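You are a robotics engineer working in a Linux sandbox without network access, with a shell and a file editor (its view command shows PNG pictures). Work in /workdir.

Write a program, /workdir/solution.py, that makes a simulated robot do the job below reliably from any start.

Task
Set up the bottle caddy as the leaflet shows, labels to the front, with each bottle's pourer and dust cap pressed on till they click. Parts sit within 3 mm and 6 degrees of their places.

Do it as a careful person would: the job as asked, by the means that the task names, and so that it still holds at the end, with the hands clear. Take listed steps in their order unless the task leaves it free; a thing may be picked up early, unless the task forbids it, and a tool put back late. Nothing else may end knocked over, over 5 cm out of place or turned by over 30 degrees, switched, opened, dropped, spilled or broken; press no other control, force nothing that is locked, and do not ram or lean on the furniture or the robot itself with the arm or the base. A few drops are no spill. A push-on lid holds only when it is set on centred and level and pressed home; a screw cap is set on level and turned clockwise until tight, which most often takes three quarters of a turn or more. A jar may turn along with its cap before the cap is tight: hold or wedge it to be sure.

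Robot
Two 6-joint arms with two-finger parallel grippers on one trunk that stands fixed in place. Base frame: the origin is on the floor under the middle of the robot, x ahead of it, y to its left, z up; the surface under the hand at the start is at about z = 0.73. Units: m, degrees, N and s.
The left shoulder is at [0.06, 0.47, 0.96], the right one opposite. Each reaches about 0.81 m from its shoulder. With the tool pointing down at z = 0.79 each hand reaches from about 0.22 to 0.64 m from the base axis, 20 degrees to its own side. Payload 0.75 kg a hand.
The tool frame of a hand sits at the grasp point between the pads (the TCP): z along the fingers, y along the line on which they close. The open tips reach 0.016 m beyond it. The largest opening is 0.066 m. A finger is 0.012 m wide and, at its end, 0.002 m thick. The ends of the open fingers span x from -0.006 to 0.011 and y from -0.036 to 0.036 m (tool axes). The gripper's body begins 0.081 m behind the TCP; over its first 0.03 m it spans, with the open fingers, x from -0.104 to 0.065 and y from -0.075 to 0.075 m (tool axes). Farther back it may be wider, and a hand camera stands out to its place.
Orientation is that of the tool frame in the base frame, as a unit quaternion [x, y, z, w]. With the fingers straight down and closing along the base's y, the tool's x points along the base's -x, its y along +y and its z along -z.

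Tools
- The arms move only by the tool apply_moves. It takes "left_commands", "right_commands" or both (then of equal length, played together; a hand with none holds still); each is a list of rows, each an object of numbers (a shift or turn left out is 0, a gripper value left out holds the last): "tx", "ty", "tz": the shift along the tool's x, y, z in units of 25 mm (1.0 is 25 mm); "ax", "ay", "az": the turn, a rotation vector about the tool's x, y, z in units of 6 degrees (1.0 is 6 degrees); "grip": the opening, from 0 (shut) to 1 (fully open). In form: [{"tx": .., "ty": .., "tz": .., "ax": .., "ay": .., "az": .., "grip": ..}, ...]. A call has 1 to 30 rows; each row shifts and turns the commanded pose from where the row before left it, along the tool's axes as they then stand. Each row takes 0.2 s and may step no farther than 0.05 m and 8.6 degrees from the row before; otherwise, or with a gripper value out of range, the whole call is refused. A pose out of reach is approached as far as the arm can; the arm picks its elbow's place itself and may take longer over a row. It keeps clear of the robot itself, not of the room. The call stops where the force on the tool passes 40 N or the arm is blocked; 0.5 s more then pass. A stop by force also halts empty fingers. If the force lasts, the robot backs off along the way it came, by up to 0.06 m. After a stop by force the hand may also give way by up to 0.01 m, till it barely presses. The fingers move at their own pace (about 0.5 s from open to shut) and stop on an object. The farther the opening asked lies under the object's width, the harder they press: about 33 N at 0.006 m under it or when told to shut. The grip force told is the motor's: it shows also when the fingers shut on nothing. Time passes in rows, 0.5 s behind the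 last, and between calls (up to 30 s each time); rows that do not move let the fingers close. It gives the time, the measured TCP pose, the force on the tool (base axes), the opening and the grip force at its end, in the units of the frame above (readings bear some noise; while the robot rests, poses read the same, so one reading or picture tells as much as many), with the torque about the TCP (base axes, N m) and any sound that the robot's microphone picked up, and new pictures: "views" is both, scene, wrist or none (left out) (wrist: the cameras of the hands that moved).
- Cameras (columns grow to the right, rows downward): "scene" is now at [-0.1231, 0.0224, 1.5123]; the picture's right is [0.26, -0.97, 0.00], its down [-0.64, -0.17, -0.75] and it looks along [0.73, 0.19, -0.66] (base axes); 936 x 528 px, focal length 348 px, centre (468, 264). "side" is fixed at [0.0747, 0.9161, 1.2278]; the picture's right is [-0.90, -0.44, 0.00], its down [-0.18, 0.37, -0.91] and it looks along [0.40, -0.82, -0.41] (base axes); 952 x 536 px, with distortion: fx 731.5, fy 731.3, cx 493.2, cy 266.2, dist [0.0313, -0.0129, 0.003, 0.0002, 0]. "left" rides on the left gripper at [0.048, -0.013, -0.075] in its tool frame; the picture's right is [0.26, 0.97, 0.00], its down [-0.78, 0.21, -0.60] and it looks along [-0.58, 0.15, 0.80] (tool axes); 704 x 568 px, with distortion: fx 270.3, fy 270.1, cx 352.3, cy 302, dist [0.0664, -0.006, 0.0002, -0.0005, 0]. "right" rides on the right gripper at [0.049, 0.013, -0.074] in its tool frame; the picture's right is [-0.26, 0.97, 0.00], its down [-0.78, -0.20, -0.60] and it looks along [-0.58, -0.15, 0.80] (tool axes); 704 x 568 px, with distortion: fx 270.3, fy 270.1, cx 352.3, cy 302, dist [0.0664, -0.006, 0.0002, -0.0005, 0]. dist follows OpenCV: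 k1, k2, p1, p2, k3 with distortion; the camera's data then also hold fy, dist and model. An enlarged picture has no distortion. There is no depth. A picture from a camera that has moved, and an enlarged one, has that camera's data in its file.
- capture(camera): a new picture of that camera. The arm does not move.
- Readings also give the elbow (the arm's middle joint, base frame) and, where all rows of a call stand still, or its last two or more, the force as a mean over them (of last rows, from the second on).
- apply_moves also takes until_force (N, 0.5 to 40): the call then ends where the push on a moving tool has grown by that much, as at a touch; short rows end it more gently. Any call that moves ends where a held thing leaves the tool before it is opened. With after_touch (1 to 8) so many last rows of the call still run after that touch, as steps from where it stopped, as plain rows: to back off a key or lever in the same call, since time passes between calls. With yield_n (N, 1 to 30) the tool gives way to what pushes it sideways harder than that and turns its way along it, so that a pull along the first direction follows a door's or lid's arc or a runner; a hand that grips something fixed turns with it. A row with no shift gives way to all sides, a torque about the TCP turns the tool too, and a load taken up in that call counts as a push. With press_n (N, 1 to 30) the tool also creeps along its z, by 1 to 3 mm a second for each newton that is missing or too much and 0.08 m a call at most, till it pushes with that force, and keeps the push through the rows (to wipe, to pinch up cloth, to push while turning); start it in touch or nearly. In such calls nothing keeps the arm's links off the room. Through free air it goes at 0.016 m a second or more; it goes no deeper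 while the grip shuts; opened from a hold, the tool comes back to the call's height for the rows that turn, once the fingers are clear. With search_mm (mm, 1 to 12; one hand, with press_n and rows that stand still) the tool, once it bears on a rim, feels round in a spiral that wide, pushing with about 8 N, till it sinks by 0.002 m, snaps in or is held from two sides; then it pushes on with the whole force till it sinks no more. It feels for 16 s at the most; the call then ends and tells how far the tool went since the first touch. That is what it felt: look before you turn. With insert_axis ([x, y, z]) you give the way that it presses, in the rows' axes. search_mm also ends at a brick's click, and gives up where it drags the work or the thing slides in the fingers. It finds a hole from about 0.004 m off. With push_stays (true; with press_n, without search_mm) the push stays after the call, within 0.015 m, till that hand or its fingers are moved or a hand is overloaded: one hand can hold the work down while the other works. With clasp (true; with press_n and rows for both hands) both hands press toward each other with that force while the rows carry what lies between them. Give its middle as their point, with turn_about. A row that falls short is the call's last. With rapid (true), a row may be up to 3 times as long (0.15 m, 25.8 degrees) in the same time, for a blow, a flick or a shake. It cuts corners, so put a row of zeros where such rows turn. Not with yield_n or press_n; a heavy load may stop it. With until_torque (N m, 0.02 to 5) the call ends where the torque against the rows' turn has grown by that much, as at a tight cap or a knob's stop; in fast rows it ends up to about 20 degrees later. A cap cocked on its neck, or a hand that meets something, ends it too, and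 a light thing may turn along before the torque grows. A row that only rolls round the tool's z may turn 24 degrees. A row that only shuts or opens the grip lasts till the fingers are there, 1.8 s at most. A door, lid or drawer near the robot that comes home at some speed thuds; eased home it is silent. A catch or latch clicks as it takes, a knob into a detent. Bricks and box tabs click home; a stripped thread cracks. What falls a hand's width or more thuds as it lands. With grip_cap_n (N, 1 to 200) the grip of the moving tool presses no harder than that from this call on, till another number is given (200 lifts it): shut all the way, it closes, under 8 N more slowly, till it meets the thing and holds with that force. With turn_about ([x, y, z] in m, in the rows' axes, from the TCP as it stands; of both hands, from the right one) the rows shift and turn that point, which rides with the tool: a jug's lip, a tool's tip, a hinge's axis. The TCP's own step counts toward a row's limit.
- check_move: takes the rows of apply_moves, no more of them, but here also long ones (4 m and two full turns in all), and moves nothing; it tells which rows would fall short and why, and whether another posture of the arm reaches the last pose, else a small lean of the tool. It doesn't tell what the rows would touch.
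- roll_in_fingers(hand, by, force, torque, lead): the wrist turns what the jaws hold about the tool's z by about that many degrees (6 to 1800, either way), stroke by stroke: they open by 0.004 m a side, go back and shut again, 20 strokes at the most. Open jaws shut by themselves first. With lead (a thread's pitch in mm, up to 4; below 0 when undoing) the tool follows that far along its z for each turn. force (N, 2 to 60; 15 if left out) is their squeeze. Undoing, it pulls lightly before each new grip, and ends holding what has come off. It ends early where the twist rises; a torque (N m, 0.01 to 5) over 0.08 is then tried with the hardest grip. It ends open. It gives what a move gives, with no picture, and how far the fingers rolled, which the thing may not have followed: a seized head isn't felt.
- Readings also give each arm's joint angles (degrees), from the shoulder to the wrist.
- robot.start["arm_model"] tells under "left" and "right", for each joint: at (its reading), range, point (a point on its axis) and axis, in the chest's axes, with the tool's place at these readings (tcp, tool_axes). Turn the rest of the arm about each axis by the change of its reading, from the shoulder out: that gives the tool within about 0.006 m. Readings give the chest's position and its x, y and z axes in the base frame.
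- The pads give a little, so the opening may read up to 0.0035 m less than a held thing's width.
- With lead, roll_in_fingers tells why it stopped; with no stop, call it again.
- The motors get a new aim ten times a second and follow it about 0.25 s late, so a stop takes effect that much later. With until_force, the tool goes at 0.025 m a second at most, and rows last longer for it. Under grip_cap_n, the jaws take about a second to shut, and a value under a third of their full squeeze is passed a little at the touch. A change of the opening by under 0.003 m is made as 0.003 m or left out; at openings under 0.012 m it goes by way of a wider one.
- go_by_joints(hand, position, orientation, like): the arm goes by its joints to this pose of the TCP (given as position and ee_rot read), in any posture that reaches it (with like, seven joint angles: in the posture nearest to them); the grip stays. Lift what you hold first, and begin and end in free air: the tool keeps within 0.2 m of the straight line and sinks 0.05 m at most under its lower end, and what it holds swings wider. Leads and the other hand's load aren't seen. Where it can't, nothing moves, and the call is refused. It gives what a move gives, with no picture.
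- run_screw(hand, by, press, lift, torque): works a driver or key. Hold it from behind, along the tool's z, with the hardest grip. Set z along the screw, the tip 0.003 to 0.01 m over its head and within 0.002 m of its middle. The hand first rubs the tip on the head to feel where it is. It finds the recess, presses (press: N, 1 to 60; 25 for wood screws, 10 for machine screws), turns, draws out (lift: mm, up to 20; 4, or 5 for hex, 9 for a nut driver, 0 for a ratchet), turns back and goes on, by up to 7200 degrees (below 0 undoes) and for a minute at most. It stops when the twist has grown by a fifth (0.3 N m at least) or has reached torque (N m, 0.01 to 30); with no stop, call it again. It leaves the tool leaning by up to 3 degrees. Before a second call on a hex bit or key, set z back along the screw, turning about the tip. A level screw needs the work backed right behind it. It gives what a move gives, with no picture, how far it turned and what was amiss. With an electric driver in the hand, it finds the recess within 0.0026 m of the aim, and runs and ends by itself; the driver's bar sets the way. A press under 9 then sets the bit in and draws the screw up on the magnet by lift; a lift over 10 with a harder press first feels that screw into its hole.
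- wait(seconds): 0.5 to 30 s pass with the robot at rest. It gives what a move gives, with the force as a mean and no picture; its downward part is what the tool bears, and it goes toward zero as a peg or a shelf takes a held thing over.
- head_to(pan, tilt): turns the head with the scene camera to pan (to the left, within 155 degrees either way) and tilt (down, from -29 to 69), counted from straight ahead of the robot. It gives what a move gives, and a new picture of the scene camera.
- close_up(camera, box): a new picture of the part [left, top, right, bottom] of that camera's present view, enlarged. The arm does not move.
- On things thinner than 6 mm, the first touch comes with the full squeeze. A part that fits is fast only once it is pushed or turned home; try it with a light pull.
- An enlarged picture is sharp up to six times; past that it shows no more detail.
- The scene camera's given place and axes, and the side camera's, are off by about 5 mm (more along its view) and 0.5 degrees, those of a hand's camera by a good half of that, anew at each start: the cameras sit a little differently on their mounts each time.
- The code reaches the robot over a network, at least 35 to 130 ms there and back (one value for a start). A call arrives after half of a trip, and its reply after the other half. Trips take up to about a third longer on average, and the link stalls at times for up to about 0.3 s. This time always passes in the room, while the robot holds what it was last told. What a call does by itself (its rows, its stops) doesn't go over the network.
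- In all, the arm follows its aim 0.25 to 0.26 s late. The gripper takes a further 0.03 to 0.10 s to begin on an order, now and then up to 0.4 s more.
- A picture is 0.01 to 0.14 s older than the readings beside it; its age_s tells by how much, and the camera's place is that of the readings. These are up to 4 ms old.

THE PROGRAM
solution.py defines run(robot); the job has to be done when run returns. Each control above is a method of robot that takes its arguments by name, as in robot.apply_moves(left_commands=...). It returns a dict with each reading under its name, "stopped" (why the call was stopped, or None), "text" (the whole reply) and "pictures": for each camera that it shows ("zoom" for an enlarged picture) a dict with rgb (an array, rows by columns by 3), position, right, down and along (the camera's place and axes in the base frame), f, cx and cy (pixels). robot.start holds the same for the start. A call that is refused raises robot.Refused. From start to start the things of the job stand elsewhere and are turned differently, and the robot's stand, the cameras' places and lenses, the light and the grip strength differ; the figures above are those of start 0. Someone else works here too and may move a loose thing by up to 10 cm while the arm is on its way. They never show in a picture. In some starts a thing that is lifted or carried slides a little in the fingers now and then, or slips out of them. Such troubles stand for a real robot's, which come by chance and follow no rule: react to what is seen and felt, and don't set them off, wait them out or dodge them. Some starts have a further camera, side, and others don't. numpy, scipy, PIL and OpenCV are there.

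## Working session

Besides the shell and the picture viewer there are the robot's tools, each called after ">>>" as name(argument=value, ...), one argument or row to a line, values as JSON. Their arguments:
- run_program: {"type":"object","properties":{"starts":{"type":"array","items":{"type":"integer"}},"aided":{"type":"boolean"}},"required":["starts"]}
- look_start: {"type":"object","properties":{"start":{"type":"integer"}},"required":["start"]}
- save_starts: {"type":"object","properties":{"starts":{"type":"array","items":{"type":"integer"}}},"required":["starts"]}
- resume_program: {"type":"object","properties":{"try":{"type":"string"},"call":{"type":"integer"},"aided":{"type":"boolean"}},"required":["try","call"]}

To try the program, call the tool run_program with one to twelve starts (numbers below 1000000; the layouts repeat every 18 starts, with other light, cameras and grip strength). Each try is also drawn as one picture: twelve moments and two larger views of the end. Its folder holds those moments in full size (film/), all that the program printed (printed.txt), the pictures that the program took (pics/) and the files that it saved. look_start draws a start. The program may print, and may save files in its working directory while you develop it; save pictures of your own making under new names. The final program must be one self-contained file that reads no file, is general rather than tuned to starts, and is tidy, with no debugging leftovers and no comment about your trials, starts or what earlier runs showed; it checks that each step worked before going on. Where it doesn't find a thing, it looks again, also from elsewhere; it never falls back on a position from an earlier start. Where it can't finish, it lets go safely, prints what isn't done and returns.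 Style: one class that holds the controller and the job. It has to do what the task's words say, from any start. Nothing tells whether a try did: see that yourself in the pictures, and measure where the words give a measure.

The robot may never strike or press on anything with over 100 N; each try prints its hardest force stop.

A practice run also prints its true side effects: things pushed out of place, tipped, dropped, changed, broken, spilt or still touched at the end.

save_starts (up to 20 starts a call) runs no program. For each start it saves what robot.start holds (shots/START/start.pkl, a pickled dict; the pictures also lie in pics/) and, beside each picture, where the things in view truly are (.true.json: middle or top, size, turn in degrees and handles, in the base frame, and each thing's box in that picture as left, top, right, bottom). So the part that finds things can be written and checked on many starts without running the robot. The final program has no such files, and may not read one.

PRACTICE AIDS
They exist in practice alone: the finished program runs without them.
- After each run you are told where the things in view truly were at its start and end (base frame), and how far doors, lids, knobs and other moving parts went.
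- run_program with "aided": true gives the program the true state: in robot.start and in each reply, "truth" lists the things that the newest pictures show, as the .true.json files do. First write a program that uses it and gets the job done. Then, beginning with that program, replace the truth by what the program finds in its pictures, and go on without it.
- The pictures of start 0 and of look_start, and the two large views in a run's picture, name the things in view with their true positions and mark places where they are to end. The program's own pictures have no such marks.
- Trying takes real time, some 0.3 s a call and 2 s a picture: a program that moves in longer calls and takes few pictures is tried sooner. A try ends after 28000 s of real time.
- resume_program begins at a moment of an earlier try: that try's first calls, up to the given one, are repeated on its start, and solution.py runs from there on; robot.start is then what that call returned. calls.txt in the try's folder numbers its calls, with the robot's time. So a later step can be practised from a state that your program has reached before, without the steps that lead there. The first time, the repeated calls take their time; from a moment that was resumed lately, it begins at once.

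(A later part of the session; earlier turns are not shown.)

```bash
cd /workdir && cat src/g_*.py; sed -n 1,300p src/h_job1.py
```

```text
# ---------------------------------------------------------------- clearance, routes and grasps

FIXTURES = [solid(grid((0, 1200), (-1200, 1200), (600, 726))), solid(grid((-200, 178), (-620, 620), (700, 835)))]
AMPLE = 25 * MM


def clearance(hand, path, balls, obstacles):
    """For each set of joint angles, how far the forearm and the balls (tool axes) stay from the obstacles."""
    poses, points, _ = linkage(hand, np.asarray(path))
    elbow, wrist = points[:, 2], points[:, 3]
    arm = np.concatenate([np.linspace(elbow, wrist, 8, axis=1), carry(poses, [-0.155 * EZ])], axis=1)
    centres = np.concatenate([carry(poses, balls[:, :3]), arm], axis=1)
    radii = np.r_[balls[:, 3], np.full(9, 48 * MM)]
    result = np.full(len(poses), AMPLE)
    x, y, z = np.moveaxis(centres, 2, 0).copy()
    for obstacle in obstacles:
        low, high = obstacle.corners.min(0)[:, None] - AMPLE - radii, obstacle.corners.max(0)[:, None] + AMPLE + radii
        step, ball = np.nonzero((z < high[2]) & (x > low[0]) & (x < high[0]) & (y > low[1]) & (y < high[1]))
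        depth = obstacle.planes[:, :3] @ centres[step, ball].T + obstacle.planes[:, 3:]
        np.minimum.at(result, step, depth.max(0) - radii[ball])
    return result


def raised(hand, q, height, back):
    """The posture with the tool turned the same way, at least at this height, and nearer to the shoulder."""
    pose = tool_pose(hand, q)
    wrist = pose[:3, 3] - WRIST_TO_TCP * pose[:3, 2] - SHOULDER[hand]
    up, out = wrist[2] + max(0, height - pose[2, 3]), np.hypot(*wrist[:2])
    pull = out - np.clip(out - back, 0.22, np.sqrt(max(0.578 ** 2 - up ** 2, 0.05)))
    return np.clip(joints_for(hand, shifted(pose, np.r_[-pull * unit(wrist[:2]), up - wrist[2]])),
                   JOINT_LOW - 3 * DEG, JOINT_HIGH + 3 * DEG)


def levelled(hand, path, upward):
    """The path with the wrist bent so that the given direction (tool axes) keeps pointing up, and the lean left."""
    path = path.copy()
    for _ in range(8):
        poses, _, axes = linkage(hand, path)
        up = poses[:, :3, :3] @ upward
        slope = np.cross(axes[:, 3:], up[:, None])
        step = np.linalg.solve(slope @ slope.transpose(0, 2, 1) + 0.03 * np.eye(3), slope @ (EZ - up)[..., None])
        path[1:-1, 3:] += np.clip(step[1:-1, :, 0], -0.3, 0.3)
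        path[1:-1] = np.clip(path[1:-1], JOINT_LOW - 6 * DEG, JOINT_HIGH + 4 * DEG)
    return path, np.arccos(min(up[:, 2].min(), 1))


def find_route(hand, start, goal, gap, held, obstacles):
    """The lowest path of joint angles that keeps well clear, else the one that keeps clearest; None if none does."""
    ends, balls = np.array([start, goal]), hand_balls(round(gap, 3))
    if held:
        balls = np.vstack([balls, np.pad(carry(held.pose, held.shape.corners), ((0, 0), (0, 1)))])
    at_ends, places = clearance(hand, ends, balls, obstacles), tool_pose(hand, ends)[:, :2, 3]
    best, least_lack = None, 12 * MM
    for back, height in itertools.product((0, 0.06, 0.14, -0.08), (0, 0.82, 0.86, 0.9, 0.94, 0.98, 1.02, 1.06, 1.11)):
        corners = [start, *(raised(hand, q, height, pull) for q, pull in ((start, 0), (start, back), (goal, back), (goal, 0))), goal]
        path = np.vstack([np.linspace(a, b, 2 + int(abs((b - a) * (4, 4, 3, 1, 1.5, 1)).max() / (4 * DEG)))
                          for a, b in itertools.pairwise(corners)])
        if held and held.shape.kind == "bottle":
            path, lean = levelled(hand, path, held.pose[:3, 2])
            if lean > 22 * DEG:
                continue
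        away = np.linalg.norm(tool_pose(hand, path)[:, None, :2, 3] - places, axis=2)
        wanted = np.minimum((at_ends - 1 * MM + 0.2 * away).min(1), 18 * MM)
        room = clearance(hand, path, balls, obstacles)
        lack = (wanted - room).max()
        if lack < least_lack and room.min() > min(0, at_ends.min() - 1 * MM):
            best, least_lack = path, lack
        if least_lack <= 0:
            break
    return best


def paced(hand, path, stride):
    """The path cut into steps of at most this length, which begin and end gently."""
    poses = tool_pose(hand, path)
    effort = np.maximum(np.linalg.norm(np.diff(poses[:, :3, 3], axis=0), axis=1), 0.22 * abs(np.diff(path, axis=0)).max(1))
    covered = np.r_[0, np.cumsum(effort + 1e-9)]
    count = int(covered[-1] / stride) + 4
    speed = np.minimum(np.minimum(np.arange(1, count + 1), np.arange(count, 0, -1)), 3)
    return np.transpose([np.interp(np.cumsum(speed) / speed.sum() * covered[-1], covered, angles) for angles in path.T])


TILTS, HEADINGS = np.arange(-19, 21) * 9 * DEG, np.arange(24) * 15 * DEG
RELAY_COST = 5.0


def grasp_poses(shape):
    """The tool's pose in the part's frame for each tilt and heading."""
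    axes = tool_axes(HEADINGS, TILTS[:, None])
    return frame(shape.grasp.point - axes @ shape.grasp.pads, axes)


def hover_height(shape):
    return max(shape.corners[:, 2].max() - shape.grasp.point[2] + 24 * MM, shape.entry + 18 * MM)


def squared(shape, pose):
    """A round part's pose, rolled about its axis till its y is level."""
    if shape.turns:
        return pose
    axis = pose[:3, 2]
    x = unit(np.cross(EY if abs(axis[2]) > 0.95 else np.cross(EZ, axis), axis))
    return frame(pose[:3, 3], np.c_[x, np.cross(axis, x), axis])


def tool_costs(hand, shape, tools, obstacles):
    """How awkward it is to take or leave the part with the tool in each of these poses; infinite where impossible."""
    costs, level = np.full(tools.shape[:-2], np.inf), (abs(tools[..., 2, 1]) < 0.12) & (tools[..., 2, 2] < -0.05)
    low, high = (joints_for(hand, shifted(tools[level], lift * EZ)) for lift in (0, hover_height(shape)))
    room = np.minimum(joint_room(low), joint_room(high)) * (abs(high - low).max(1) < 35 * DEG)
    clear, reached = np.zeros(len(room)), room > 0
    clear[reached] = np.minimum(*(clearance(hand, q[reached], hand_balls(shape.grasp.opening), obstacles) for q in (low, high)))
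    lean = np.arccos(np.clip(-tools[level][:, 2, 2], -1, 1))
    cost = (lean / (35 * DEG)) ** 2 + 3 * ramp(-room, -12 * DEG, 0) ** 2 + 6 * ramp(-clear, -10 * MM, 0) ** 2
    costs[level] = np.where(clear > 0, cost + 0.1 * (low[:, 3] ** 2 + low[:, 5] ** 2), np.inf)
    return costs


def grasp_costs(shape, pose, obstacles):
    """The costs of having the part in this pose, for each hand, tilt and heading."""
    return np.array([tool_costs(hand, shape, squared(shape, pose) @ grasp_poses(shape), obstacles) for hand in SIDES])


def free_spots(obstacles):
    """Places on the table, between the arms, with room around them."""
    cells = grid(np.arange(0.27, 0.46, 0.03), np.arange(-0.3, 0.31, 0.03), [TABLE])
    room = np.min([(np.c_[cells + 0.01 * EZ, np.ones(len(cells))] @ part.planes.T).max(1)
                   for part in obstacles if part.corners[:, 2].max() > TABLE], axis=0)
    wishes = np.vstack([grid((0.3, 0.39), (-0.12, 0, 0.12), [TABLE]), grid([0.33], (-0.27, 0.27), [TABLE])])
    best = np.unique([(np.linalg.norm(cells - wish, axis=1) + 2 * np.maximum(0.08 - room, 0) + (room < 0.05)).argmin()
                      for wish in wishes])
    return cells[best[room[best] >= 0.05]]


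def relay_stops(shape, lying, obstacles):
    """The ways to leave the part on a free spot of the table for a new grip, with their costs."""
    for spot in free_spots(obstacles):
        costs = grasp_costs(shape, frame(spot), obstacles)
        for count, yaw in enumerate(HEADINGS if shape.turns else [0]):
            yield frame(spot, about(EZ, yaw)), np.roll(costs, -count, axis=2)
        for yaw in HEADINGS[::3] if lying and not shape.turns else []:
            pose = resting(shape, spot, about(EZ, yaw) @ about(EY, 90 * DEG))
            yield pose, grasp_costs(shape, pose, obstacles)


def transfers(shape, pose, goals, obstacles):
    """The first legs of the ways, direct or by relays, to bring a part to one of the goals; the best come first."""
    def any_heading(costs):
        return costs if shape.turns else costs.min(-1, keepdims=True)

    start = grasp_costs(shape, pose, obstacles)
    stops = [(goal, grasp_costs(shape, goal, obstacles)) for goal in goals]
    if min((any_heading(start) + costs).min() for _, costs in stops) > start.min() + RELAY_COST / 2:
        stops += relay_stops(shape, pose[2, 2] < 0.5, obstacles)
    tables = any_heading(np.array([costs for _, costs in stops]))
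    to_go = np.where(np.arange(len(stops)) < len(goals), 0, np.inf)[:, None, None, None]
    for _ in range(3):
        onward = tables + (tables + to_go).min(0)
        to_go[len(goals):] = onward[len(goals):].min((1, 2, 3), keepdims=True) + RELAY_COST
    total, via = start + (tables + to_go).min(0), np.broadcast_to((tables + to_go).argmin(0), start.shape)
    for hand, tilt, heading in zip(*np.unravel_index(np.argsort(total, axis=None)[:40], total.shape)):
        if np.isfinite(total[hand, tilt, heading]):
            grip = grasp_poses(shape)[tilt, heading]
            yield Record(hand=list(SIDES)[hand], take=squared(shape, pose) @ grip, stop=stops[via[hand, tilt, heading]][0],
                         held=Record(shape=shape, pose=inverse(grip)))


def ways_down(hand, held, stops, near, obstacles):
    """The stops at which the hand can leave what it holds, each with the tool's pose; the best come first."""
    rolls = frame(axes=about(EZ, np.zeros(1) if held.shape.turns else np.arange(72) * 5 * DEG))
    tools = np.array(stops)[:, None] @ rolls @ inverse(held.pose)
    costs = tool_costs(hand, held.shape, tools, obstacles) + 0.5 * np.tanh(5 * abs(joints_for(hand, tools) - near).max(-1))
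    order = zip(*np.unravel_index(np.argsort(costs, axis=None)[:12], costs.shape))
    return [(stops[stop], tools[stop, roll]) for stop, roll in order if np.isfinite(costs[stop, roll])]


def vantages(lens, point, toward, distance, screens, obstacles):
    """Postures from which a hand's camera sees the point from about that direction: (merit, hand, joint angles)."""
    ways = unit(spokes(12)[:, None] + np.tan(np.array([30, 42, 55, 68, 82]) * DEG)[:, None] * EZ).reshape(-1, 3)
    ways = ways[[not hidden(point + distance * way, point[None], screens, 2 * MM)[0] for way in ways]]
    axes = tool_axes(HEADINGS, np.arange(-60, 61, 15)[:, None] * DEG).reshape(-1, 3, 3)
    tools = frame(point + distance * ways[:, None] - axes @ lens.mount[:3, 3], axes).reshape(-1, 4, 4)
    q, local = joints_for(lens.camera, tools), np.einsum("nji,nj->ni", tools[:, :3, :3], point - tools[:, :3, 3])
    central = unit(local - lens.mount[:3, 3]) @ lens.mount[:3, 2]
    usable = (joint_room(q) > 0) & (central > 0.76) & ~hidden(lens.mount[:3, 3], local, hand_solids(WIDEST), 12 * MM)
    merit = np.repeat(ways @ toward, len(axes)) + 0.3 * central
    best = np.flatnonzero(usable)[np.argsort(-merit[usable])[:600]]
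    best = best[clearance(lens.camera, q[best], hand_balls(WIDEST), obstacles) > 18 * MM]
    return [(merit[k], lens.camera, q[k]) for k in best[:1]]


# ---------------------------------------------------------------- the job

PARK = (-36, -29, 124, 0, 86, 0)
CALIBRATION_POSTURES = [(14, 28, 87, 68, 82, -20), (19, 5, 122, 80, 34, -3), (51, 43, 49, 28, 80, 66),
                        (51, 41, 72, -76, 55, 80), (64, 18, 102, -60, 31, 95), (64, 0, 117, -86, 29, 10),
                        (67, 50, 50, -66, 102, 10), (42, 39, 65, -46, 89, -7), (60, 49, 49, -57, 80, -116),
                        (47, 40, 68, -61, 63, -140), (32, 17, 78, -2, 33, -116), (48, -12, 134, -44, 30, -53),
                        (28, 28, 66, 0, 60, 153), (38, 37, 49, 0, 70, 150), (42, 26, 72, 0, 82, 0),
                        (5, 21, 80, 0, 54, -150), (3, 30, 62, 0, 70, 90)]
SURVEY_ZONES = [grid((0.25, 0.72), sides, (0.73, 0.82)) for sides in ((0.08, 0.56), (-0.24, 0.3), (-0.48, 0.0))]
# Where things may be as long as they haven't been found: all over the table, and higher at its back.
UNEXPLORED = [solid(grid((200, 800), (-900, 900), (730, 865))),
              solid(grid((620, 900), (-1200, 1200), [730]), grid((740, 900), (-1200, 1200), [1000]))]
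# A joint rests off its aim by a sag, and trails it by a friction; each is a constant plus a share of its torque.
SAG = np.array([[0, -0.04, 0.2, 0, 0.07, 0], [0, 0.2, 0, 0.75, 0.6, 0]]) * DEG
FRICTION = np.array([[0.15, 0.45, 0.33, 0.15, 0.18, 0.16], [0, 0.085, 0, 0, 0, 0]]) * DEG
# Small errors of place are left to the joints that move most finely.
NIMBLENESS = np.array([0.12, 0.08, 0.15, 1, 1, 0.1])
TOWER = [solid(rings((14.5, 128), (14.5, 143), (7.5, 189)))]
# A part sits firm in the fingers or has slid: the doubt in mm, about the pads, about its axis, and a handicap on the match.
HOLDS = [(0.5, 0.3, 0.7, 0), (4, 9, 1.5, -0.15)]
MOST_SETBACKS, MOST_ROUNDS = 8, 70


class Setback(Exception):
    """A step didn't go as it should."""


def make_thing(name, shape, base=None, seat=(0, 0, 0), colour=None):
    """A thing of the job; a part belongs at the seat (mm) on its base. Its pose is None while it is held or not found."""
    return Record(name=name, shape=shape, base=base, seat=frame(np.array(seat) * MM), colour=colour, pose=None,
                  unread=False, seated=False, was_seated=False, clicked=False, setbacks=0)


class CaddyJob:
    """Drives the robot and keeps track of where the things are."""

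    def __init__(self, robot):
        self.robot, self.reply, self.heard = robot, robot.start, ""
        self.errors = {"left": np.zeros(15), "right": np.zeros(15), "scene": np.zeros(6)}
        self.cameras = {name: make_view(robot.start["pictures"][name], name, robot.start) for name in self.errors}
        self.arms = {hand: Record(held=None, load=0.0, astray=False) for hand in SIDES}
        for hand in SIDES:
            self.start_afresh(hand)
        self.leaflet, self.caddy, self.holder = (make_thing(shape.kind, shape)
                                                 for shape in (leaflet_shape(), caddy_shape(), holder_shape()))
        bottles, pourers, caps = [], [], []
        for name, colour in (("green", GREEN), ("red", RED), ("yellow", YELLOW)):
            bottles.append(make_thing(f"{name} bottle", bottle_shape(colour), self.caddy, SQUARE_POCKETS[colour], colour))
            pourers.append(make_thing(f"{name} pourer", pourer_shape(colour), bottles[-1], (0, 0, 108), colour))
            caps.append(make_thing(f"{name} cap", cap_shape(colour), pourers[-1], (0, 0, 57), colour))
        measures = [make_thing(f"{name} measure", measure_shape(radius, height), self.caddy, seat)
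                    for name, (seat, radius, height) in ROUND_POCKETS.items()]
        self.steps = [bottles, pourers, caps, measures]
        self.things = [self.leaflet, self.caddy, self.holder, *bottles, *pourers, *measures, *caps]
        self.plain_bottle, self.clues, self.span = bottle_shape(), [], [0.0, 0.0]

    def call(self, control, **arguments):
        try:
            reply = getattr(self.robot, control)(**arguments)
        except self.robot.Refused as refusal:
            raise Setback(f"{control} was refused: {refusal}") from refusal
        self.reply = {**self.reply, "stopped": None, **reply}
        self.heard += str(reply.get("heard") or "")
        return reply

    # ------------------------------------------------------------ moving

    def joints(self, hand):
        return true_joints(hand, read_pose(self.reply, hand), self.errors[hand])

    def tool(self, hand):
        return tool_pose(hand, self.joints(hand))

    def gap(self, hand):
        return self.reply[f"{hand}_finger_gap"]

    def command_for(self, hand, q):
        """The pose to command so that the joints, for all their sag, come to these angles."""
        sag = SAG[0] + SAG[1] * weight_torques(hand, q, 0) + weight_torques(hand, q, self.arms[hand].load, 0) / STIFFNESS
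        return reading_at(hand, q - sag, self.errors[hand])

    def start_afresh(self, hand):
        """Guesses the arm's command from where it stands, as is needed after a stop."""
        arm = self.arms[hand]
        arm.target = arm.trimmed = arm.aim = self.joints(hand)
        arm.command, arm.trim, arm.trend, arm.astray = self.command_for(hand, arm.aim), np.zeros(6), np.zeros(6), True

    def rows_to(self, hand, pose):
        arm = self.arms[hand]
        start, step = arm.command, difference(pose, arm.command)
        count = 1 + int(max(np.linalg.norm(step[:3]) / 0.048, np.linalg.norm(step[3:]) / (8.4 * DEG)))
        rows = []
        for share in np.arange(1, count + 1) / count:
            pose = nudged(start, share * step)
            row = difference(inverse(arm.command) @ pose, np.eye(4)) / np.repeat([25 * MM, 6 * DEG], 3)
            rows.append(dict(zip(("tx", "ty", "tz", "ax", "ay", "az"), map(float, row))))
            arm.command = pose
        return rows

    def drive(self, hand, aims, rest=1):
        """Commands these joint angles one after the other."""
        rows = [row for q in aims for row in self.rows_to(hand, self.command_for(hand, q))]
        self.arms[hand].aim = aims[-1]
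        rows += [{}] * rest
        for first in range(0, len(rows), 30):
            if self.call("apply_moves", **{f"{hand}_commands": rows[first:first + 30]})["stopped"]:
                self.start_afresh(hand)
                raise Setback(f"the {hand} arm stopped: {self.reply['stopped']}")

    def follow(self, hand, path, rest=1):
        """Takes the joints along a path, aiming ahead by what their friction holds them back."""
        arm, aims = self.arms[hand], []
        for q in path:
            arm.trend = np.clip(arm.trend + (q + arm.trim - arm.trimmed) / (0.15 * DEG), -1, 1)
            arm.target, arm.trimmed = q, q + arm.trim
            aims.append(arm.trimmed + arm.trend * (FRICTION[0] + FRICTION[1] * abs(weight_torques(hand, q, arm.load))))
        self.drive(hand, aims, rest)

    def travel(self, hand, goal, obstacles):
        """Goes to a posture around the obstacles."""
        arm = self.arms[hand]
        route = find_route(hand, arm.target, goal, self.gap(hand), arm.held, obstacles)
        if route is None:
            raise Setback(f"the {hand} arm has no clear way")
        arm.trim = np.zeros(6)
        self.follow(hand, paced(hand, route, 0.02 if arm.held else 0.035), rest=2)

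    def slide(self, hand, pose, stride=6 * MM):
        """Goes to a pose near by in a straight line."""
        start = tool_pose(hand, self.arms[hand].target)
        step = difference(pose, start)
        shares = np.linspace(0, 1, 2 + int(np.linalg.norm(step * np.repeat([1, 0.2], 3)) / stride))[1:]
        self.follow(hand, joints_for(hand, np.array([nudged(start, share * step) for share in shares])))

    def correction(self, hand, point, miss, care_for_height):
        """The change of the joints that moves a point, which rides with the tool, by miss."""
        pose, points, axes = linkage(hand, self.joints(hand))
        slope = np.cross(axes, carry(pose, point) - points).T * NIMBLENESS
        slack = np.diag([1, 1, 1 / care_for_height ** 2]) * 0.015 ** 2
        return NIMBLENESS * (slope.T @ np.linalg.solve(slope @ slope.T + slack, np.clip(miss, -4 * MM, 4 * MM)))

    def settle(self, hand, pose, point, tolerance=0.5 * MM, stride=6 * MM, tries=10):
        """Slides to the pose and trims the aim until a point that rides with the tool is straight over or under its place.

        Returns how much too high the point is."""
        for _ in range(tries):
            self.slide(hand, pose, stride)
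            miss = carry(pose, point) - carry(self.tool(hand), point)
            if np.linalg.norm(miss[:2]) < tolerance:
                break
            self.arms[hand].trim += 0.7 * self.correction(hand, point, miss * (1, 1, 0), 0.2)
        return -miss[2]

    def descend(self, hand, pose, point, tolerance, stride=6 * MM):
        """Comes down to the pose in two stages, the second allowing for the height by which the first was missed.

        Returns the pose as it had to be aimed."""
        excess = self.settle(hand, shifted(pose, 8 * MM * EZ), point, 2 * tolerance, stride)
        aim = shifted(pose, -np.clip(excess, -5 * MM, 6 * MM) * EZ)
        self.settle(hand, aim, point, tolerance, stride)
        return aim

    def grip(self, hand, gap):
        row = {"grip": float(np.clip(gap / WIDEST, 0, 1))}
        if self.call("apply_moves", **{f"{hand}_commands": [row, row]})["stopped"]:
            self.start_afresh(hand)

    def swing(self, hand, q):
        """Lets the robot find its own way to a posture high over the table. After that its command is known."""
        pose = self.command_for(hand, q)
        self.call("go_by_joints", hand=hand, position=pose[:3, 3].tolist(),
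                  orientation=Rotation.from_matrix(pose[:3, :3]).as_quat().tolist(),
                  like=np.insert(posture(hand, q / DEG) / DEG, 2, 0).tolist())
        self.start_afresh(hand)
        if not self.reply["stopped"]:
            self.arms[hand].command, self.arms[hand].astray = pose, False

    def park(self, hand, obstacles):
        """Takes the arm out of the way and out of the scene camera's view; a held bottle stays upright."""
        arm, goal = self.arms[hand], posture(hand, PARK)
        if arm.held and arm.held.shape.kind == "bottle":
            goal = levelled(hand, np.array([goal] * 3), arm.held.pose[:3, 2])[0][1]
        if abs(arm.target - goal).max() > 5 * DEG:
            self.travel(hand, goal, obstacles)
        if arm.astray:
            self.swing(hand, goal)

    # ------------------------------------------------------------ what stands where

    def solids(self, *but):
        """The solids of all things whose place is known, held ones included."""
        poses = [(thing, thing.pose) for thing in self.things if thing.pose is not None]
        poses += [(arm.held.thing, self.tool(hand) @ arm.held.pose) for hand, arm in self.arms.items() if arm.held]
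        return [part for thing, pose in poses if not any(thing is other for other in but)
                for part in placed(thing.shape.solids, pose)]

    def obstacles(self, *but):
        """What the arms keep clear of. To either side of the job's things, the table counts as taken by other things."""
        result = FIXTURES + self.solids(*but, *(arm.held.thing for arm in self.arms.values() if arm.held))
        for side, edge in zip((-1, 1), np.array(self.span) / MM):
            foot, top, far = (edge + side * distance for distance in (70, 160, 1200))
            result += [solid(grid((200, 900), (foot, far), [730]), grid((200, 900), (top, far), [850])),
                       solid(grid((620, 900), (top, far), [730]), grid((740, 900), (top, far), [1000]))]
        return result

    def seat(self, thing):
        if thing.base.pose is None:
            raise Setback(f"the {thing.base.name} isn't found")
        return thing.base.pose @ thing.seat

    def note(self, thing, pose):
        """Notes where a thing was seen (None: not where it was); what is seated on it goes with it."""
        thing.pose, thing.seated = pose, False
        if pose is not None:
            self.span = [min(self.span[0], pose[1, 3]), max(self.span[1], pose[1, 3])]
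            if thing.base and thing.base.pose is not None:
                off = inverse(self.seat(thing)) @ pose
                alignment = off.diagonal()[:3].min() if thing.shape.turns else off[2, 2]
                thing.seated = np.linalg.norm(off[:3, 3]) < 4.5 * MM and alignment > np.cos(10 * DEG)
                thing.clicked &= thing.seated
        for part in self.things:
            if part.base is thing and part.seated:
                self.note(part, None if pose is None else self.seat(part))

    # ------------------------------------------------------------ seeing

    def aimed(self, view):
        """Puts the view's camera where it truly was, and notes what of the robot may stand in its way."""
        view.pose, view.white = camera_pose(view, self.errors[view.camera]), self.cameras[view.camera].white
        view.screens = []
        for hand in SIDES:
            pose, points, _ = linkage(hand, true_joints(hand, view.readings[hand], self.errors[hand]))
            view.screens += placed(hand_solids(view.gaps[hand]), pose)
            if hand != view.camera:
                knots = [*points[1:4], pose[:3, 3] - 0.14 * pose[:3, 2]]
                view.screens += [solid(*(knot / MM + grid(*[(-32, 32)] * 3) for knot in pair))
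                                 for pair in itertools.pairwise(knots)] + placed([solid(*sections(HAND_CAMERA))], pose)
        return view

    def look(self, camera, points=None):
        """A new picture, enlarged around the points if there are any."""
        if points is not None:
            lens = self.cameras[camera]
            lens.readings = {hand: read_pose(self.reply, hand) for hand in SIDES}
            lens.pose, size = camera_pose(lens, self.errors[camera]), np.array(lens.rgb.shape[1::-1])
            shares = np.clip(project(lens, points) / size, 0, 1)
            half = max(np.ptp(shares, axis=0).max() / 2, 1 / 12)
            if half < 0.42:
                middle = np.clip((shares.min(0) + shares.max(0)) / 2, half, 1 - half)
                box = np.r_[(middle - half) * size, (middle + half) * size].astype(int).tolist()
                picture = self.call("close_up", camera=camera, box=box)["pictures"]["zoom"]
                return self.aimed(make_view(picture, camera, self.reply))
        return self.aimed(make_view(self.call("capture", camera=camera)["pictures"][camera], camera, self.reply))

    def close_looks(self, cameras, *subjects):
        """Enlarged pictures of the subjects, each a shape and its pose."""
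        corners = np.vstack([carry(pose, shape.corners) for shape, pose in subjects])
        points = (corners[:, None] + 12 * MM * np.vstack([np.eye(3), -np.eye(3)])).reshape(-1, 3)
        return [self.look(camera, points) for camera in cameras]

    def calibrate(self):
        """Looks at the table from many postures, learns from it how arms and cameras are off, and returns the views."""
        for hand in SIDES:
            self.swing(hand, posture(hand, PARK))
        self.cameras["scene"] = make_view(self.call("head_to", pan=0, tilt=50)["pictures"]["scene"], "scene", self.reply)
        views = [self.look("scene", zone) for zone in SURVEY_ZONES]
        for hand in SIDES:
            for angles in CALIBRATION_POSTURES:
                self.travel(hand, posture(hand, angles), FIXTURES + UNEXPLORED)
                views.append(self.look(hand))
            self.park(hand, FIXTURES + UNEXPLORED)
        self.errors, _, agreeing = adjust_bundle(views)
        if min(agreeing["left"], agreeing["right"]) < 6 or not agreeing["scene"]:
            raise Setback("the cameras' views don't agree")
        views, table = list(map(self.aimed, views)), grid(np.linspace(0.25, 0.6, 15), np.linspace(-0.35, 0.35, 29), [TABLE])
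        for camera, lens in self.cameras.items():
            lens.white = np.median(np.vstack([sample(view.rgb, project(view, table)[None])[0][in_sight(view, table, [])]
                                              for view in views if view.camera == camera]), axis=0) / WOOD
        self.level(list(map(self.aimed, views)))
        for hand, arm in self.arms.items():
            arm.target = arm.trimmed = self.joints(hand)
        return list(map(self.aimed, views))

    def level(self, views):
        """The views fix all heights but for a common offset; this takes that from the caddy, which stands on the table."""
        shape = self.caddy.shape
        fits = [fit(views, shape, pose, resting_doubt(shape, pose, 6, 5), [])
                for poses in guesses(shape, colour_maps(views, []), self.floors(self.caddy)) for pose in poses]
        best = max(filter(None, fits), key=lambda found: found.match, default=None)
        if not best:
            raise Setback("the caddy isn't found")
        for error in (self.errors["scene"], *(self.errors[hand][SHIFT] for hand in SIDES)):
            error[2] -= best.pose[2, 3] - TABLE

    def floors(self, thing):
        """The heights at which a thing may rest, each with the cells where it may."""
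        if not thing.base:
```

```bash
cd /workdir && sed -n 301,700p src/h_job1.py
```

```text
            return [(0, True)]
        holder, caddy = (footprint([] if under.pose is None else placed(under.shape.solids, under.pose))
                         for under in (self.holder, self.caddy))
        floors = [(8 * MM, holder), (0, ~holder & ~caddy & (AREA[..., 0] < 0.8)), (36 * MM, caddy), (24 * MM, holder | caddy)]
        return floors[thing.shape.kind != "pourer":]

    def find(self, thing, views):
        """Searches the views for a thing: on the seat where it was left, and wherever its colours are."""
        shape, screens = thing.shape, self.solids()
        if thing.was_seated and thing.base.pose is not None:
            found = best_fit(views, shape, [self.seat(thing)], 1.5, screens)
            if found:
                return found.pose
        explained = self.solids(self.holder, self.caddy) if shape.kind in ("pourer", "cap") else screens
        model, unread = self.plain_bottle if shape.kind == "bottle" else shape, []
        for poses in guesses(model, colour_maps(views, explained), self.floors(thing)):
            if not best_fit(views, model, poses, 6, screens, least=0.75):
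                continue
            closer = views + self.close_looks(["scene"], (model, poses[0]))
            found, colour = best_fit(closer, model, poses, 6, screens, least=0.85), thing.colour
            if found and model is not shape:
                colour, found.pose = read_label(closer, found.pose, screens)
                unread += [found] * (colour is None)
            found = found and colour == thing.colour and best_fit(closer, shape, look_alikes(shape, found.pose), 2, screens)
            if found:
                return found.pose
        thing.unread = bool(unread)
        return max(unread, key=lambda found: found.match * found.tint).pose if unread else None

    def lookouts(self, needed):
        """Where else to look: at the sides of bottles whose labels haven't been read, and down on the whole table."""
        for thing in filter(lambda thing: thing.unread, self.things):
            pose = thing.pose
            for side in (-EY, EX, -EX):
                if thing.unread:
                    yield carry(pose, (65 * EZ + 23 * side) * MM), pose[:3, :3] @ side, 0.19
        for point in grid((0.58, 0.36), (0.35, 0.05, -0.25), [TABLE + 0.05]):
            if any(map(self.lost, needed)):
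                yield point, EZ, 0.26

    def search(self, views, needed):
        """Finds the things whose places aren't known; as long as a needed one is missing, a hand looks from elsewhere."""
        for lookout in itertools.chain([None], self.lookouts(needed)):
            if lookout:
                obstacles = self.obstacles() + UNEXPLORED[:1 if self.leaflet.pose is not None else 2]
                screens = self.solids(*(thing for thing in self.things if thing.unread))
                options = [option for hand in SIDES if not self.arms[hand].held
                           for option in vantages(self.cameras[hand], *lookout, screens, obstacles)]
                if not options:
                    continue
                _, hand, q = max(options, key=lambda option: option[0])
                self.grip(hand, WIDEST)
                self.travel(hand, q, obstacles)
                views = views + [self.look(hand)]
                self.park(hand, obstacles)
            for thing in self.things:
                if thing.unread:
                    thing.pose, thing.unread = None, False
            for thing in filter(self.lost, self.things):
                self.note(thing, self.find(thing, views))

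    def survey(self, needed):
        """Checks with the scene camera that all things still are where they were, and searches for those that aren't."""
        for hand in SIDES:
            self.park(hand, self.obstacles())
        views, needed = [self.look("scene", zone) for zone in SURVEY_ZONES], list(needed)
        for thing in [thing for thing in self.things if thing.pose is not None]:
            if thing.pose is not None:
                found = fit(views, thing.shape, thing.pose, resting_doubt(thing.shape, thing.pose, 1.5), self.solids(thing))
                if found and found.sight > 0.5 and found.merit < 1:
                    self.note(thing, None)
            needed.append(thing)
        views, self.clues = views + self.clues, []
        self.search(views, needed)

    def confirm(self, hand, thing, views, shift_mm):
        """Measures anew where a thing is that the hand has come up to."""
        shape = thing.shape
        poses = look_alikes(shape, thing.pose) if thing.base else [thing.pose]
        found = best_fit(views, shape, poses, shift_mm, self.solids(thing))
        if found and shape.kind == "bottle":
            colour, labelled = read_label(views, found.pose, self.solids(thing))
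            if colour and (colour != thing.colour or labelled[:3, 1] @ found.pose[:3, 1] < 0.5):
                found = None
        self.note(thing, found and found.pose)
        if not found:
            self.clues = [self.look(hand)]
            raise Setback(f"the {thing.name} isn't where it was")

    # ------------------------------------------------------------ handling parts

    def holding(self, thing):
        """The hand that holds the thing, if one does."""
        return next((hand for hand, arm in self.arms.items() if arm.held and arm.held.thing is thing), None)

    def lost(self, thing):
        return thing.pose is None and not self.holding(thing)

    def check_grip(self, hand):
        arm = self.arms[hand]
        if arm.held and self.gap(hand) < arm.held.shape.grasp.width - 6 * MM:
            name, arm.held, arm.load = arm.held.thing.name, None, 0.0
            raise Setback(f"the {name} isn't in the fingers")

    def check_hold(self, hand, views):
        """Measures how the part sits in the fingers: as it was taken or last seen, or slid along and turned about the pads."""
        self.check_grip(hand)
        held, tool = self.arms[hand].held, self.tool(hand)
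        fits = []
        for pose, (shift, pitch, roll, odds) in itertools.product(np.unique([tool @ held.taken, tool @ held.pose], axis=0), HOLDS):
            to_origin = lever(pose[:3, 3] - carry(tool, held.shape.grasp.pads))
            doubt = spread((shift, 0.4, shift), (0.4, pitch, 0.4), tool[:3, :3]) + spread(0, (0, 0, roll), pose[:3, :3])
            found = fit(views, held.shape, pose, to_origin @ doubt @ to_origin.T, self.solids(held.thing))
            if found and abs(carry(inverse(tool) @ found.pose, held.shape.grasp.point)[1]) < 2.5 * MM:
                fits.append((found.match + odds, found.pose))
        if fits:
            held.pose = inverse(tool) @ max(fits, key=lambda entry: entry[0])[1]

    def pick(self, thing, goals, skip):
        """Takes a part with a grip that leads on to one of the goals. Returns where to bring it next."""
        shape, up = thing.shape, hover_height(thing.shape) * EZ
        legs = list(transfers(shape, thing.pose, goals, self.obstacles(thing)))
        if not legs:
            raise Setback(f"no grip brings the {thing.name} to its place")
        leg, planned = legs[min(skip, len(legs) - 1)], squared(shape, thing.pose)
        hand, arm = leg.hand, self.arms[leg.hand]
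        self.grip(hand, shape.grasp.opening)
        self.travel(hand, joints_for(hand, shifted(leg.take, up)), self.obstacles())
        self.confirm(hand, thing, self.close_looks([hand, "scene"], (shape, thing.pose)), 3)
        take = squared(shape, thing.pose) @ inverse(leg.held.pose)
        change = difference(squared(shape, thing.pose), planned)
        if np.linalg.norm(change[:3]) > 8 * MM or np.linalg.norm(change[3:]) > 15 * DEG:
            raise Setback(f"the {thing.name} needs another grip")
        aim = self.descend(hand, take, shape.grasp.pads, 0.7 * MM)
        self.grip(hand, 0)
        grip = inverse(self.tool(hand)) @ squared(shape, thing.pose)
        if abs(self.gap(hand) + 1.3 * MM - shape.grasp.width) > 3.5 * MM:
            raise Setback(f"the fingers missed the {thing.name}")
        grip = shifted(grip, -carry(grip, shape.grasp.point)[1] * EY)
        arm.held = Record(thing=thing, shape=shape, pose=grip, taken=grip)
        arm.load = 2.0 if shape.kind == "bottle" else 0.0
        self.note(thing, None)
        thing.clicked = thing.was_seated = False
        self.slide(hand, shifted(take, up), 4 * MM)
        self.check_grip(hand)
        return leg.stop

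    def bring(self, hand, stops):
        """Carries the held part to hover over one of the stops. Returns that stop and the tool's pose for it."""
        arm = self.arms[hand]
        for stop, tool in ways_down(hand, arm.held, stops, arm.target, self.obstacles()):
            goal = joints_for(hand, shifted(tool, hover_height(arm.held.shape) * EZ))
            if find_route(hand, arm.target, goal, self.gap(hand), arm.held, self.obstacles()) is not None:
                self.travel(hand, goal, self.obstacles())
                return stop, tool
        raise Setback(f"the {arm.held.thing.name} can't be brought there as it is held")

    def line_up(self, hand, stops=None):
        """Hovers with the held part over its seat, or over one of the stops, as both are seen to be from there."""
        held = self.arms[hand].held
        thing, base = held.thing, held.thing.base
        for _ in range(4):
            stop, tool = self.bring(hand, stops or [self.seat(thing)])
            planned = tool @ held.pose
            subjects = [(held.shape, self.tool(hand) @ held.pose)] + ([] if stops else [(base.shape, base.pose)])
            views = self.close_looks([hand, "scene"], *subjects)
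            self.check_hold(hand, views)
            if not stops:
                self.confirm(hand, base, views, 1.5)
                planned = self.seat(thing) @ inverse(stop) @ planned
            change = difference(planned @ inverse(held.pose), tool)
            if np.linalg.norm(change[:3]) < 5 * MM and np.linalg.norm(change[3:]) < 4 * DEG:
                return planned
        raise Setback(f"the {thing.name} doesn't keep still in the fingers")

    def height(self, hand, pose):
        """How far the held part is above this pose."""
        self.check_grip(hand)
        return (self.tool(hand) @ self.arms[hand].held.pose)[2, 3] - pose[2, 3]

    def land(self, hand, pose, aim, height):
        """Lowers the held part until it is within this height of the pose, or bears on something; aim is the tool's pose there."""
        for beyond in np.arange(0, 8, 2.5) * MM:
            self.slide(hand, shifted(aim, -beyond * EZ), 2.5 * MM)
            if self.height(hand, pose) < height:
                return

    def wiggle(self, hand, pose, height):
        """Circles with a part that has caught on something, and twists a square one, until it sinks under this height.

        Tells whether it did."""
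        arm, held = self.arms[hand], self.arms[hand].held
        tool, trim = tool_pose(hand, arm.target), arm.trim.copy()
        for count, offset in enumerate(rings((1.5, 0), (2.5, 0), (3.5, 0), count=7) * MM):
            if self.height(hand, pose) < height:
                return True
            twist = about(EZ, held.shape.turns * np.sin(count * np.pi / 2) * (2 + count / 4) * DEG)
            twisted = joints_for(hand, tool @ held.pose @ frame(axes=twist) @ inverse(held.pose))
            arm.trim = trim + twisted - arm.target + self.correction(hand, held.pose[:3, 3], offset, 1)
            self.follow(hand, [arm.target])
        arm.trim = trim
        return False

    def enter(self, hand, pose):
        """Lowers the held part into its seat, feeling around where it catches on the rim."""
        held = self.arms[hand].held
        tip, entry = held.pose[:3, 3], held.shape.entry
        above = (entry + 4 * MM) * EZ
        for offset in np.vstack([np.zeros(3), 2 * MM * spokes(3, held.thing.setbacks / 2)]):
            aim = self.descend(hand, shifted(pose @ inverse(held.pose), above + offset), tip, 0.5 * MM)
            for depth in np.arange(3, 16, 3) * MM:
                self.settle(hand, shifted(aim, -depth * EZ), tip, 0.3 * MM, 2.5 * MM, tries=1)
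            if self.wiggle(hand, pose, entry - 7 * MM):
                break
        else:
            raise Setback(f"the {held.thing.name} doesn't enter its seat")
        loose = 0 if held.thing.base is self.caddy else 4 * MM
        self.land(hand, pose, shifted(aim, -above), loose + 1 * MM)
        if not self.wiggle(hand, pose, loose + 3.5 * MM):
            raise Setback(f"the {held.thing.name} sticks above its seat")

    def ease_off(self, hand):
        """Takes the aim back to where the arm stands, so that it no longer presses on anything."""
        arm, q = self.arms[hand], self.joints(hand)
        arm.target, arm.trimmed, arm.trim, arm.trend = q, q, np.zeros(6), np.zeros(6)
        self.drive(hand, np.linspace(arm.aim, q, 4)[1:])

    def press(self, hand, point):
        """Pushes straight down, harder and harder, until there is a click. Tells whether there was one."""
        q, start, trim = self.joints(hand), carry(self.tool(hand), point), np.zeros(6)
        for force in np.arange(12, 39, 2.0):
            if "snap" in self.heard:
                break
            self.drive(hand, [q + trim + weight_torques(hand, q, force, 0) / STIFFNESS])
            miss = start - carry(self.tool(hand), point)
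            if miss[2] > 8 * MM or np.linalg.norm(miss[:2]) > 6 * MM or np.linalg.norm(self.reply[f"{hand}_force"]) > 37:
                break
            trim += 0.7 * self.correction(hand, point, miss * (1, 1, 0), 1)
        return "snap" in self.heard

    def let_go(self, hand):
        """Opens the fingers and rises clear of the part."""
        arm = self.arms[hand]
        shape, arm.load = arm.held.shape, 0.0
        self.ease_off(hand)
        tool, arm.held = self.tool(hand), None
        self.grip(hand, shape.grasp.opening)
        self.slide(hand, shifted(tool, hover_height(shape) * EZ))

    def set_down(self, hand, stops):
        """Leaves the held part on the table."""
        held = self.arms[hand].held
        pose = self.line_up(hand, stops)
        aim = self.descend(hand, shifted(pose @ inverse(held.pose), 5 * MM * EZ), held.pose[:3, 3], 1.2 * MM)
        self.land(hand, pose, shifted(aim, -5 * MM * EZ), -1.5 * MM)
        self.note(held.thing, pose)
        self.let_go(hand)
        self.confirm(hand, held.thing, self.close_looks([hand, "scene"], (held.shape, pose)), 3)

    def insert(self, hand):
        """Puts the held part on its seat; a pourer or a cap is pressed on in the same grip."""
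        thing, pose = self.arms[hand].held.thing, self.line_up(hand)
        self.heard = ""
        self.enter(hand, pose)
        clicked = thing.base is not self.caddy and self.press(hand, thing.shape.grasp.pads)
        self.note(thing, self.seat(thing))
        self.let_go(hand)
        thing.clicked, thing.was_seated = clicked and "pop" not in self.heard, True
        self.inspect(hand, thing)

    def inspect(self, hand, thing):
        """Looks whether a part is on its seat."""
        views = self.close_looks([hand, "scene"], (thing.shape, thing.pose), (thing.base.shape, thing.base.pose))
        self.confirm(hand, thing.base, views, 1.5)
        self.confirm(hand, thing, views, 1.5)

    def press_home(self, thing):
        """Presses a pourer or cap that sits loosely on its seat with the fingertips: on the collar, or on the top."""
        shape, seat = thing.shape, self.seat(thing)
        gap, top = (14 * MM, 35 * MM) if shape.kind == "pourer" else (0, 24 * MM)
        tilts = np.arange(-54, 55, 6)[:, None] * DEG
        axes, tips = tool_axes(HEADINGS, tilts), (16 * EZ + (2.5 + 5 * np.sign(tilts)) * EX) * MM
        tools = frame(carry(seat, top * EZ) - np.einsum("thij,tj->thi", axes, tips), axes)
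        costs = np.array([tool_costs(hand, shape, tools, self.obstacles(thing)) for hand in SIDES])
        if not np.isfinite(costs.min()):
            raise Setback(f"no hand gets at the {thing.name} to press it")
        side, tilt, heading = np.unravel_index(costs.argmin(), costs.shape)
        hand, tool, up = list(SIDES)[side], tools[tilt, heading], hover_height(shape) * EZ
        self.grip(hand, shape.grasp.opening)
        self.travel(hand, joints_for(hand, shifted(tool, up)), self.obstacles())
        self.inspect(hand, thing)
        tool = shifted(tool, thing.pose[:3, 3] - seat[:3, 3])
        aim = self.descend(hand, shifted(tool, 5 * MM * EZ), tips[tilt], 0.6 * MM)
        self.grip(hand, gap)
        self.heard = ""
        self.slide(hand, shifted(aim, -7 * MM * EZ), 2 * MM)
        thing.clicked = self.press(hand, tips[tilt])
        self.ease_off(hand)
        self.slide(hand, shifted(tool, 6 * MM * EZ))
        self.grip(hand, shape.grasp.opening)
        self.slide(hand, shifted(tool, up))
        self.inspect(hand, thing)

    def back_off(self):
        """After a setback: frees empty fingers, and lifts the hands straight out of whatever they are close to."""
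        for hand, arm in self.arms.items():
            with contextlib.suppress(Setback):
                self.check_grip(hand)
            with contextlib.suppress(Setback):
                if not arm.held and self.reply[f"{hand}_grasp_force"] > 3:
                    self.grip(hand, self.gap(hand) + 16 * MM)
                if abs(arm.target - posture(hand, PARK)).max() > 5 * DEG:
                    self.slide(hand, tool_pose(hand, raised(hand, arm.target, self.tool(hand)[2, 3] + 45 * MM, 0)))

    # ------------------------------------------------------------ the steps

    def move(self, thing, goals=None, skip=0):
        """Brings a part one leg nearer to its seat, or to one of the goals."""
        seat = self.seat(thing)
        stop = seat if self.holding(thing) else self.pick(thing, goals or [seat], skip)
        hand = self.holding(thing)
        arm = self.arms[hand]
        if not ways_down(hand, arm.held, [stop], arm.target, self.obstacles()) or stop is seat and goals:
            self.put_aside(hand)
        elif stop is seat:
            self.insert(hand)
        else:
            self.set_down(hand, [stop])

    def put_aside(self, hand):
        """Leaves the held part on any free spot of the table."""
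        self.set_down(hand, [stop for stop, _ in relay_stops(self.arms[hand].held.shape, True, self.obstacles())])

    def done(self, thing):
        return thing.seated and (thing.base is self.caddy or thing.clicked)

    def shut_in(self):
        """The parts that can be taken now, but no longer once the bottles stand in the caddy with all that goes on them."""
        towers = [part for bottle in self.steps[0] for part in placed(TOWER + bottle.shape.solids, self.seat(bottle))]
        return [thing for step in self.steps[1:] for thing in step if thing.pose is not None and not thing.seated
                and grasp_costs(thing.shape, thing.pose, self.obstacles(thing, *self.steps[0]) + towers).min()
                > grasp_costs(thing.shape, thing.pose, self.obstacles(thing)).min() + RELAY_COST]

    def advance(self, thing):
        """Does the next thing that a part needs."""
        for hand, arm in self.arms.items():
            if arm.held and (arm.held.thing is not thing or thing.setbacks % 3 == 2):
                return self.put_aside(hand)
        if thing.shape.kind == "bottle" and not thing.setbacks:
            for other in self.shut_in():
                return self.move(other, [frame(spot) for spot in free_spots(self.obstacles())])
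        if thing.unread:
            return self.move(thing, [frame(spot, about(EZ, -55 * DEG)) for spot in free_spots(self.obstacles())])
        return self.press_home(thing) if thing.seated else self.move(thing, skip=3 * (thing.setbacks // 2))

    def next_part(self):
        """The part to see to next: of the first step that isn't complete, and one that hasn't been given up."""
        for step in self.steps:
            due = [thing for thing in step if not self.done(thing)]
            if due:
                def rank(thing):
                    return thing.setbacks // 2, self.seat(thing)[1, 3] * (1 if thing.base is self.caddy else -1)

                return min((thing for thing in due if thing.setbacks < MOST_SETBACKS and thing.base.pose is not None),
                           key=rank, default=None)
        return None

    def work(self):
        self.search(self.calibrate(), self.things)
        thing = self.caddy
        for _ in range(MOST_ROUNDS):
            try:
                self.survey([self.caddy, thing])
                thing = self.next_part()
                if not thing:
                    return
                if thing.pose is None and not self.holding(thing):
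                    raise Setback(f"the {thing.name} isn't found")
                self.advance(thing)
            except Setback as setback:
                print(f"Trying again: {setback}.")
                thing.setbacks += 1
                self.back_off()

    def run(self):
        try:
            self.work()
        except Setback as setback:
            print(f"Giving up: {setback}.")
        for hand, arm in self.arms.items():
            with contextlib.suppress(Setback):
                if arm.held:
                    self.put_aside(hand)
                self.park(hand, self.obstacles())
        undone = [thing.name for step in self.steps for thing in step if not self.done(thing)]
        print(f"Not done: {', '.join(undone)}." if undone else "The caddy is set up.")


def run(robot):
    CaddyJob(robot).run()
```

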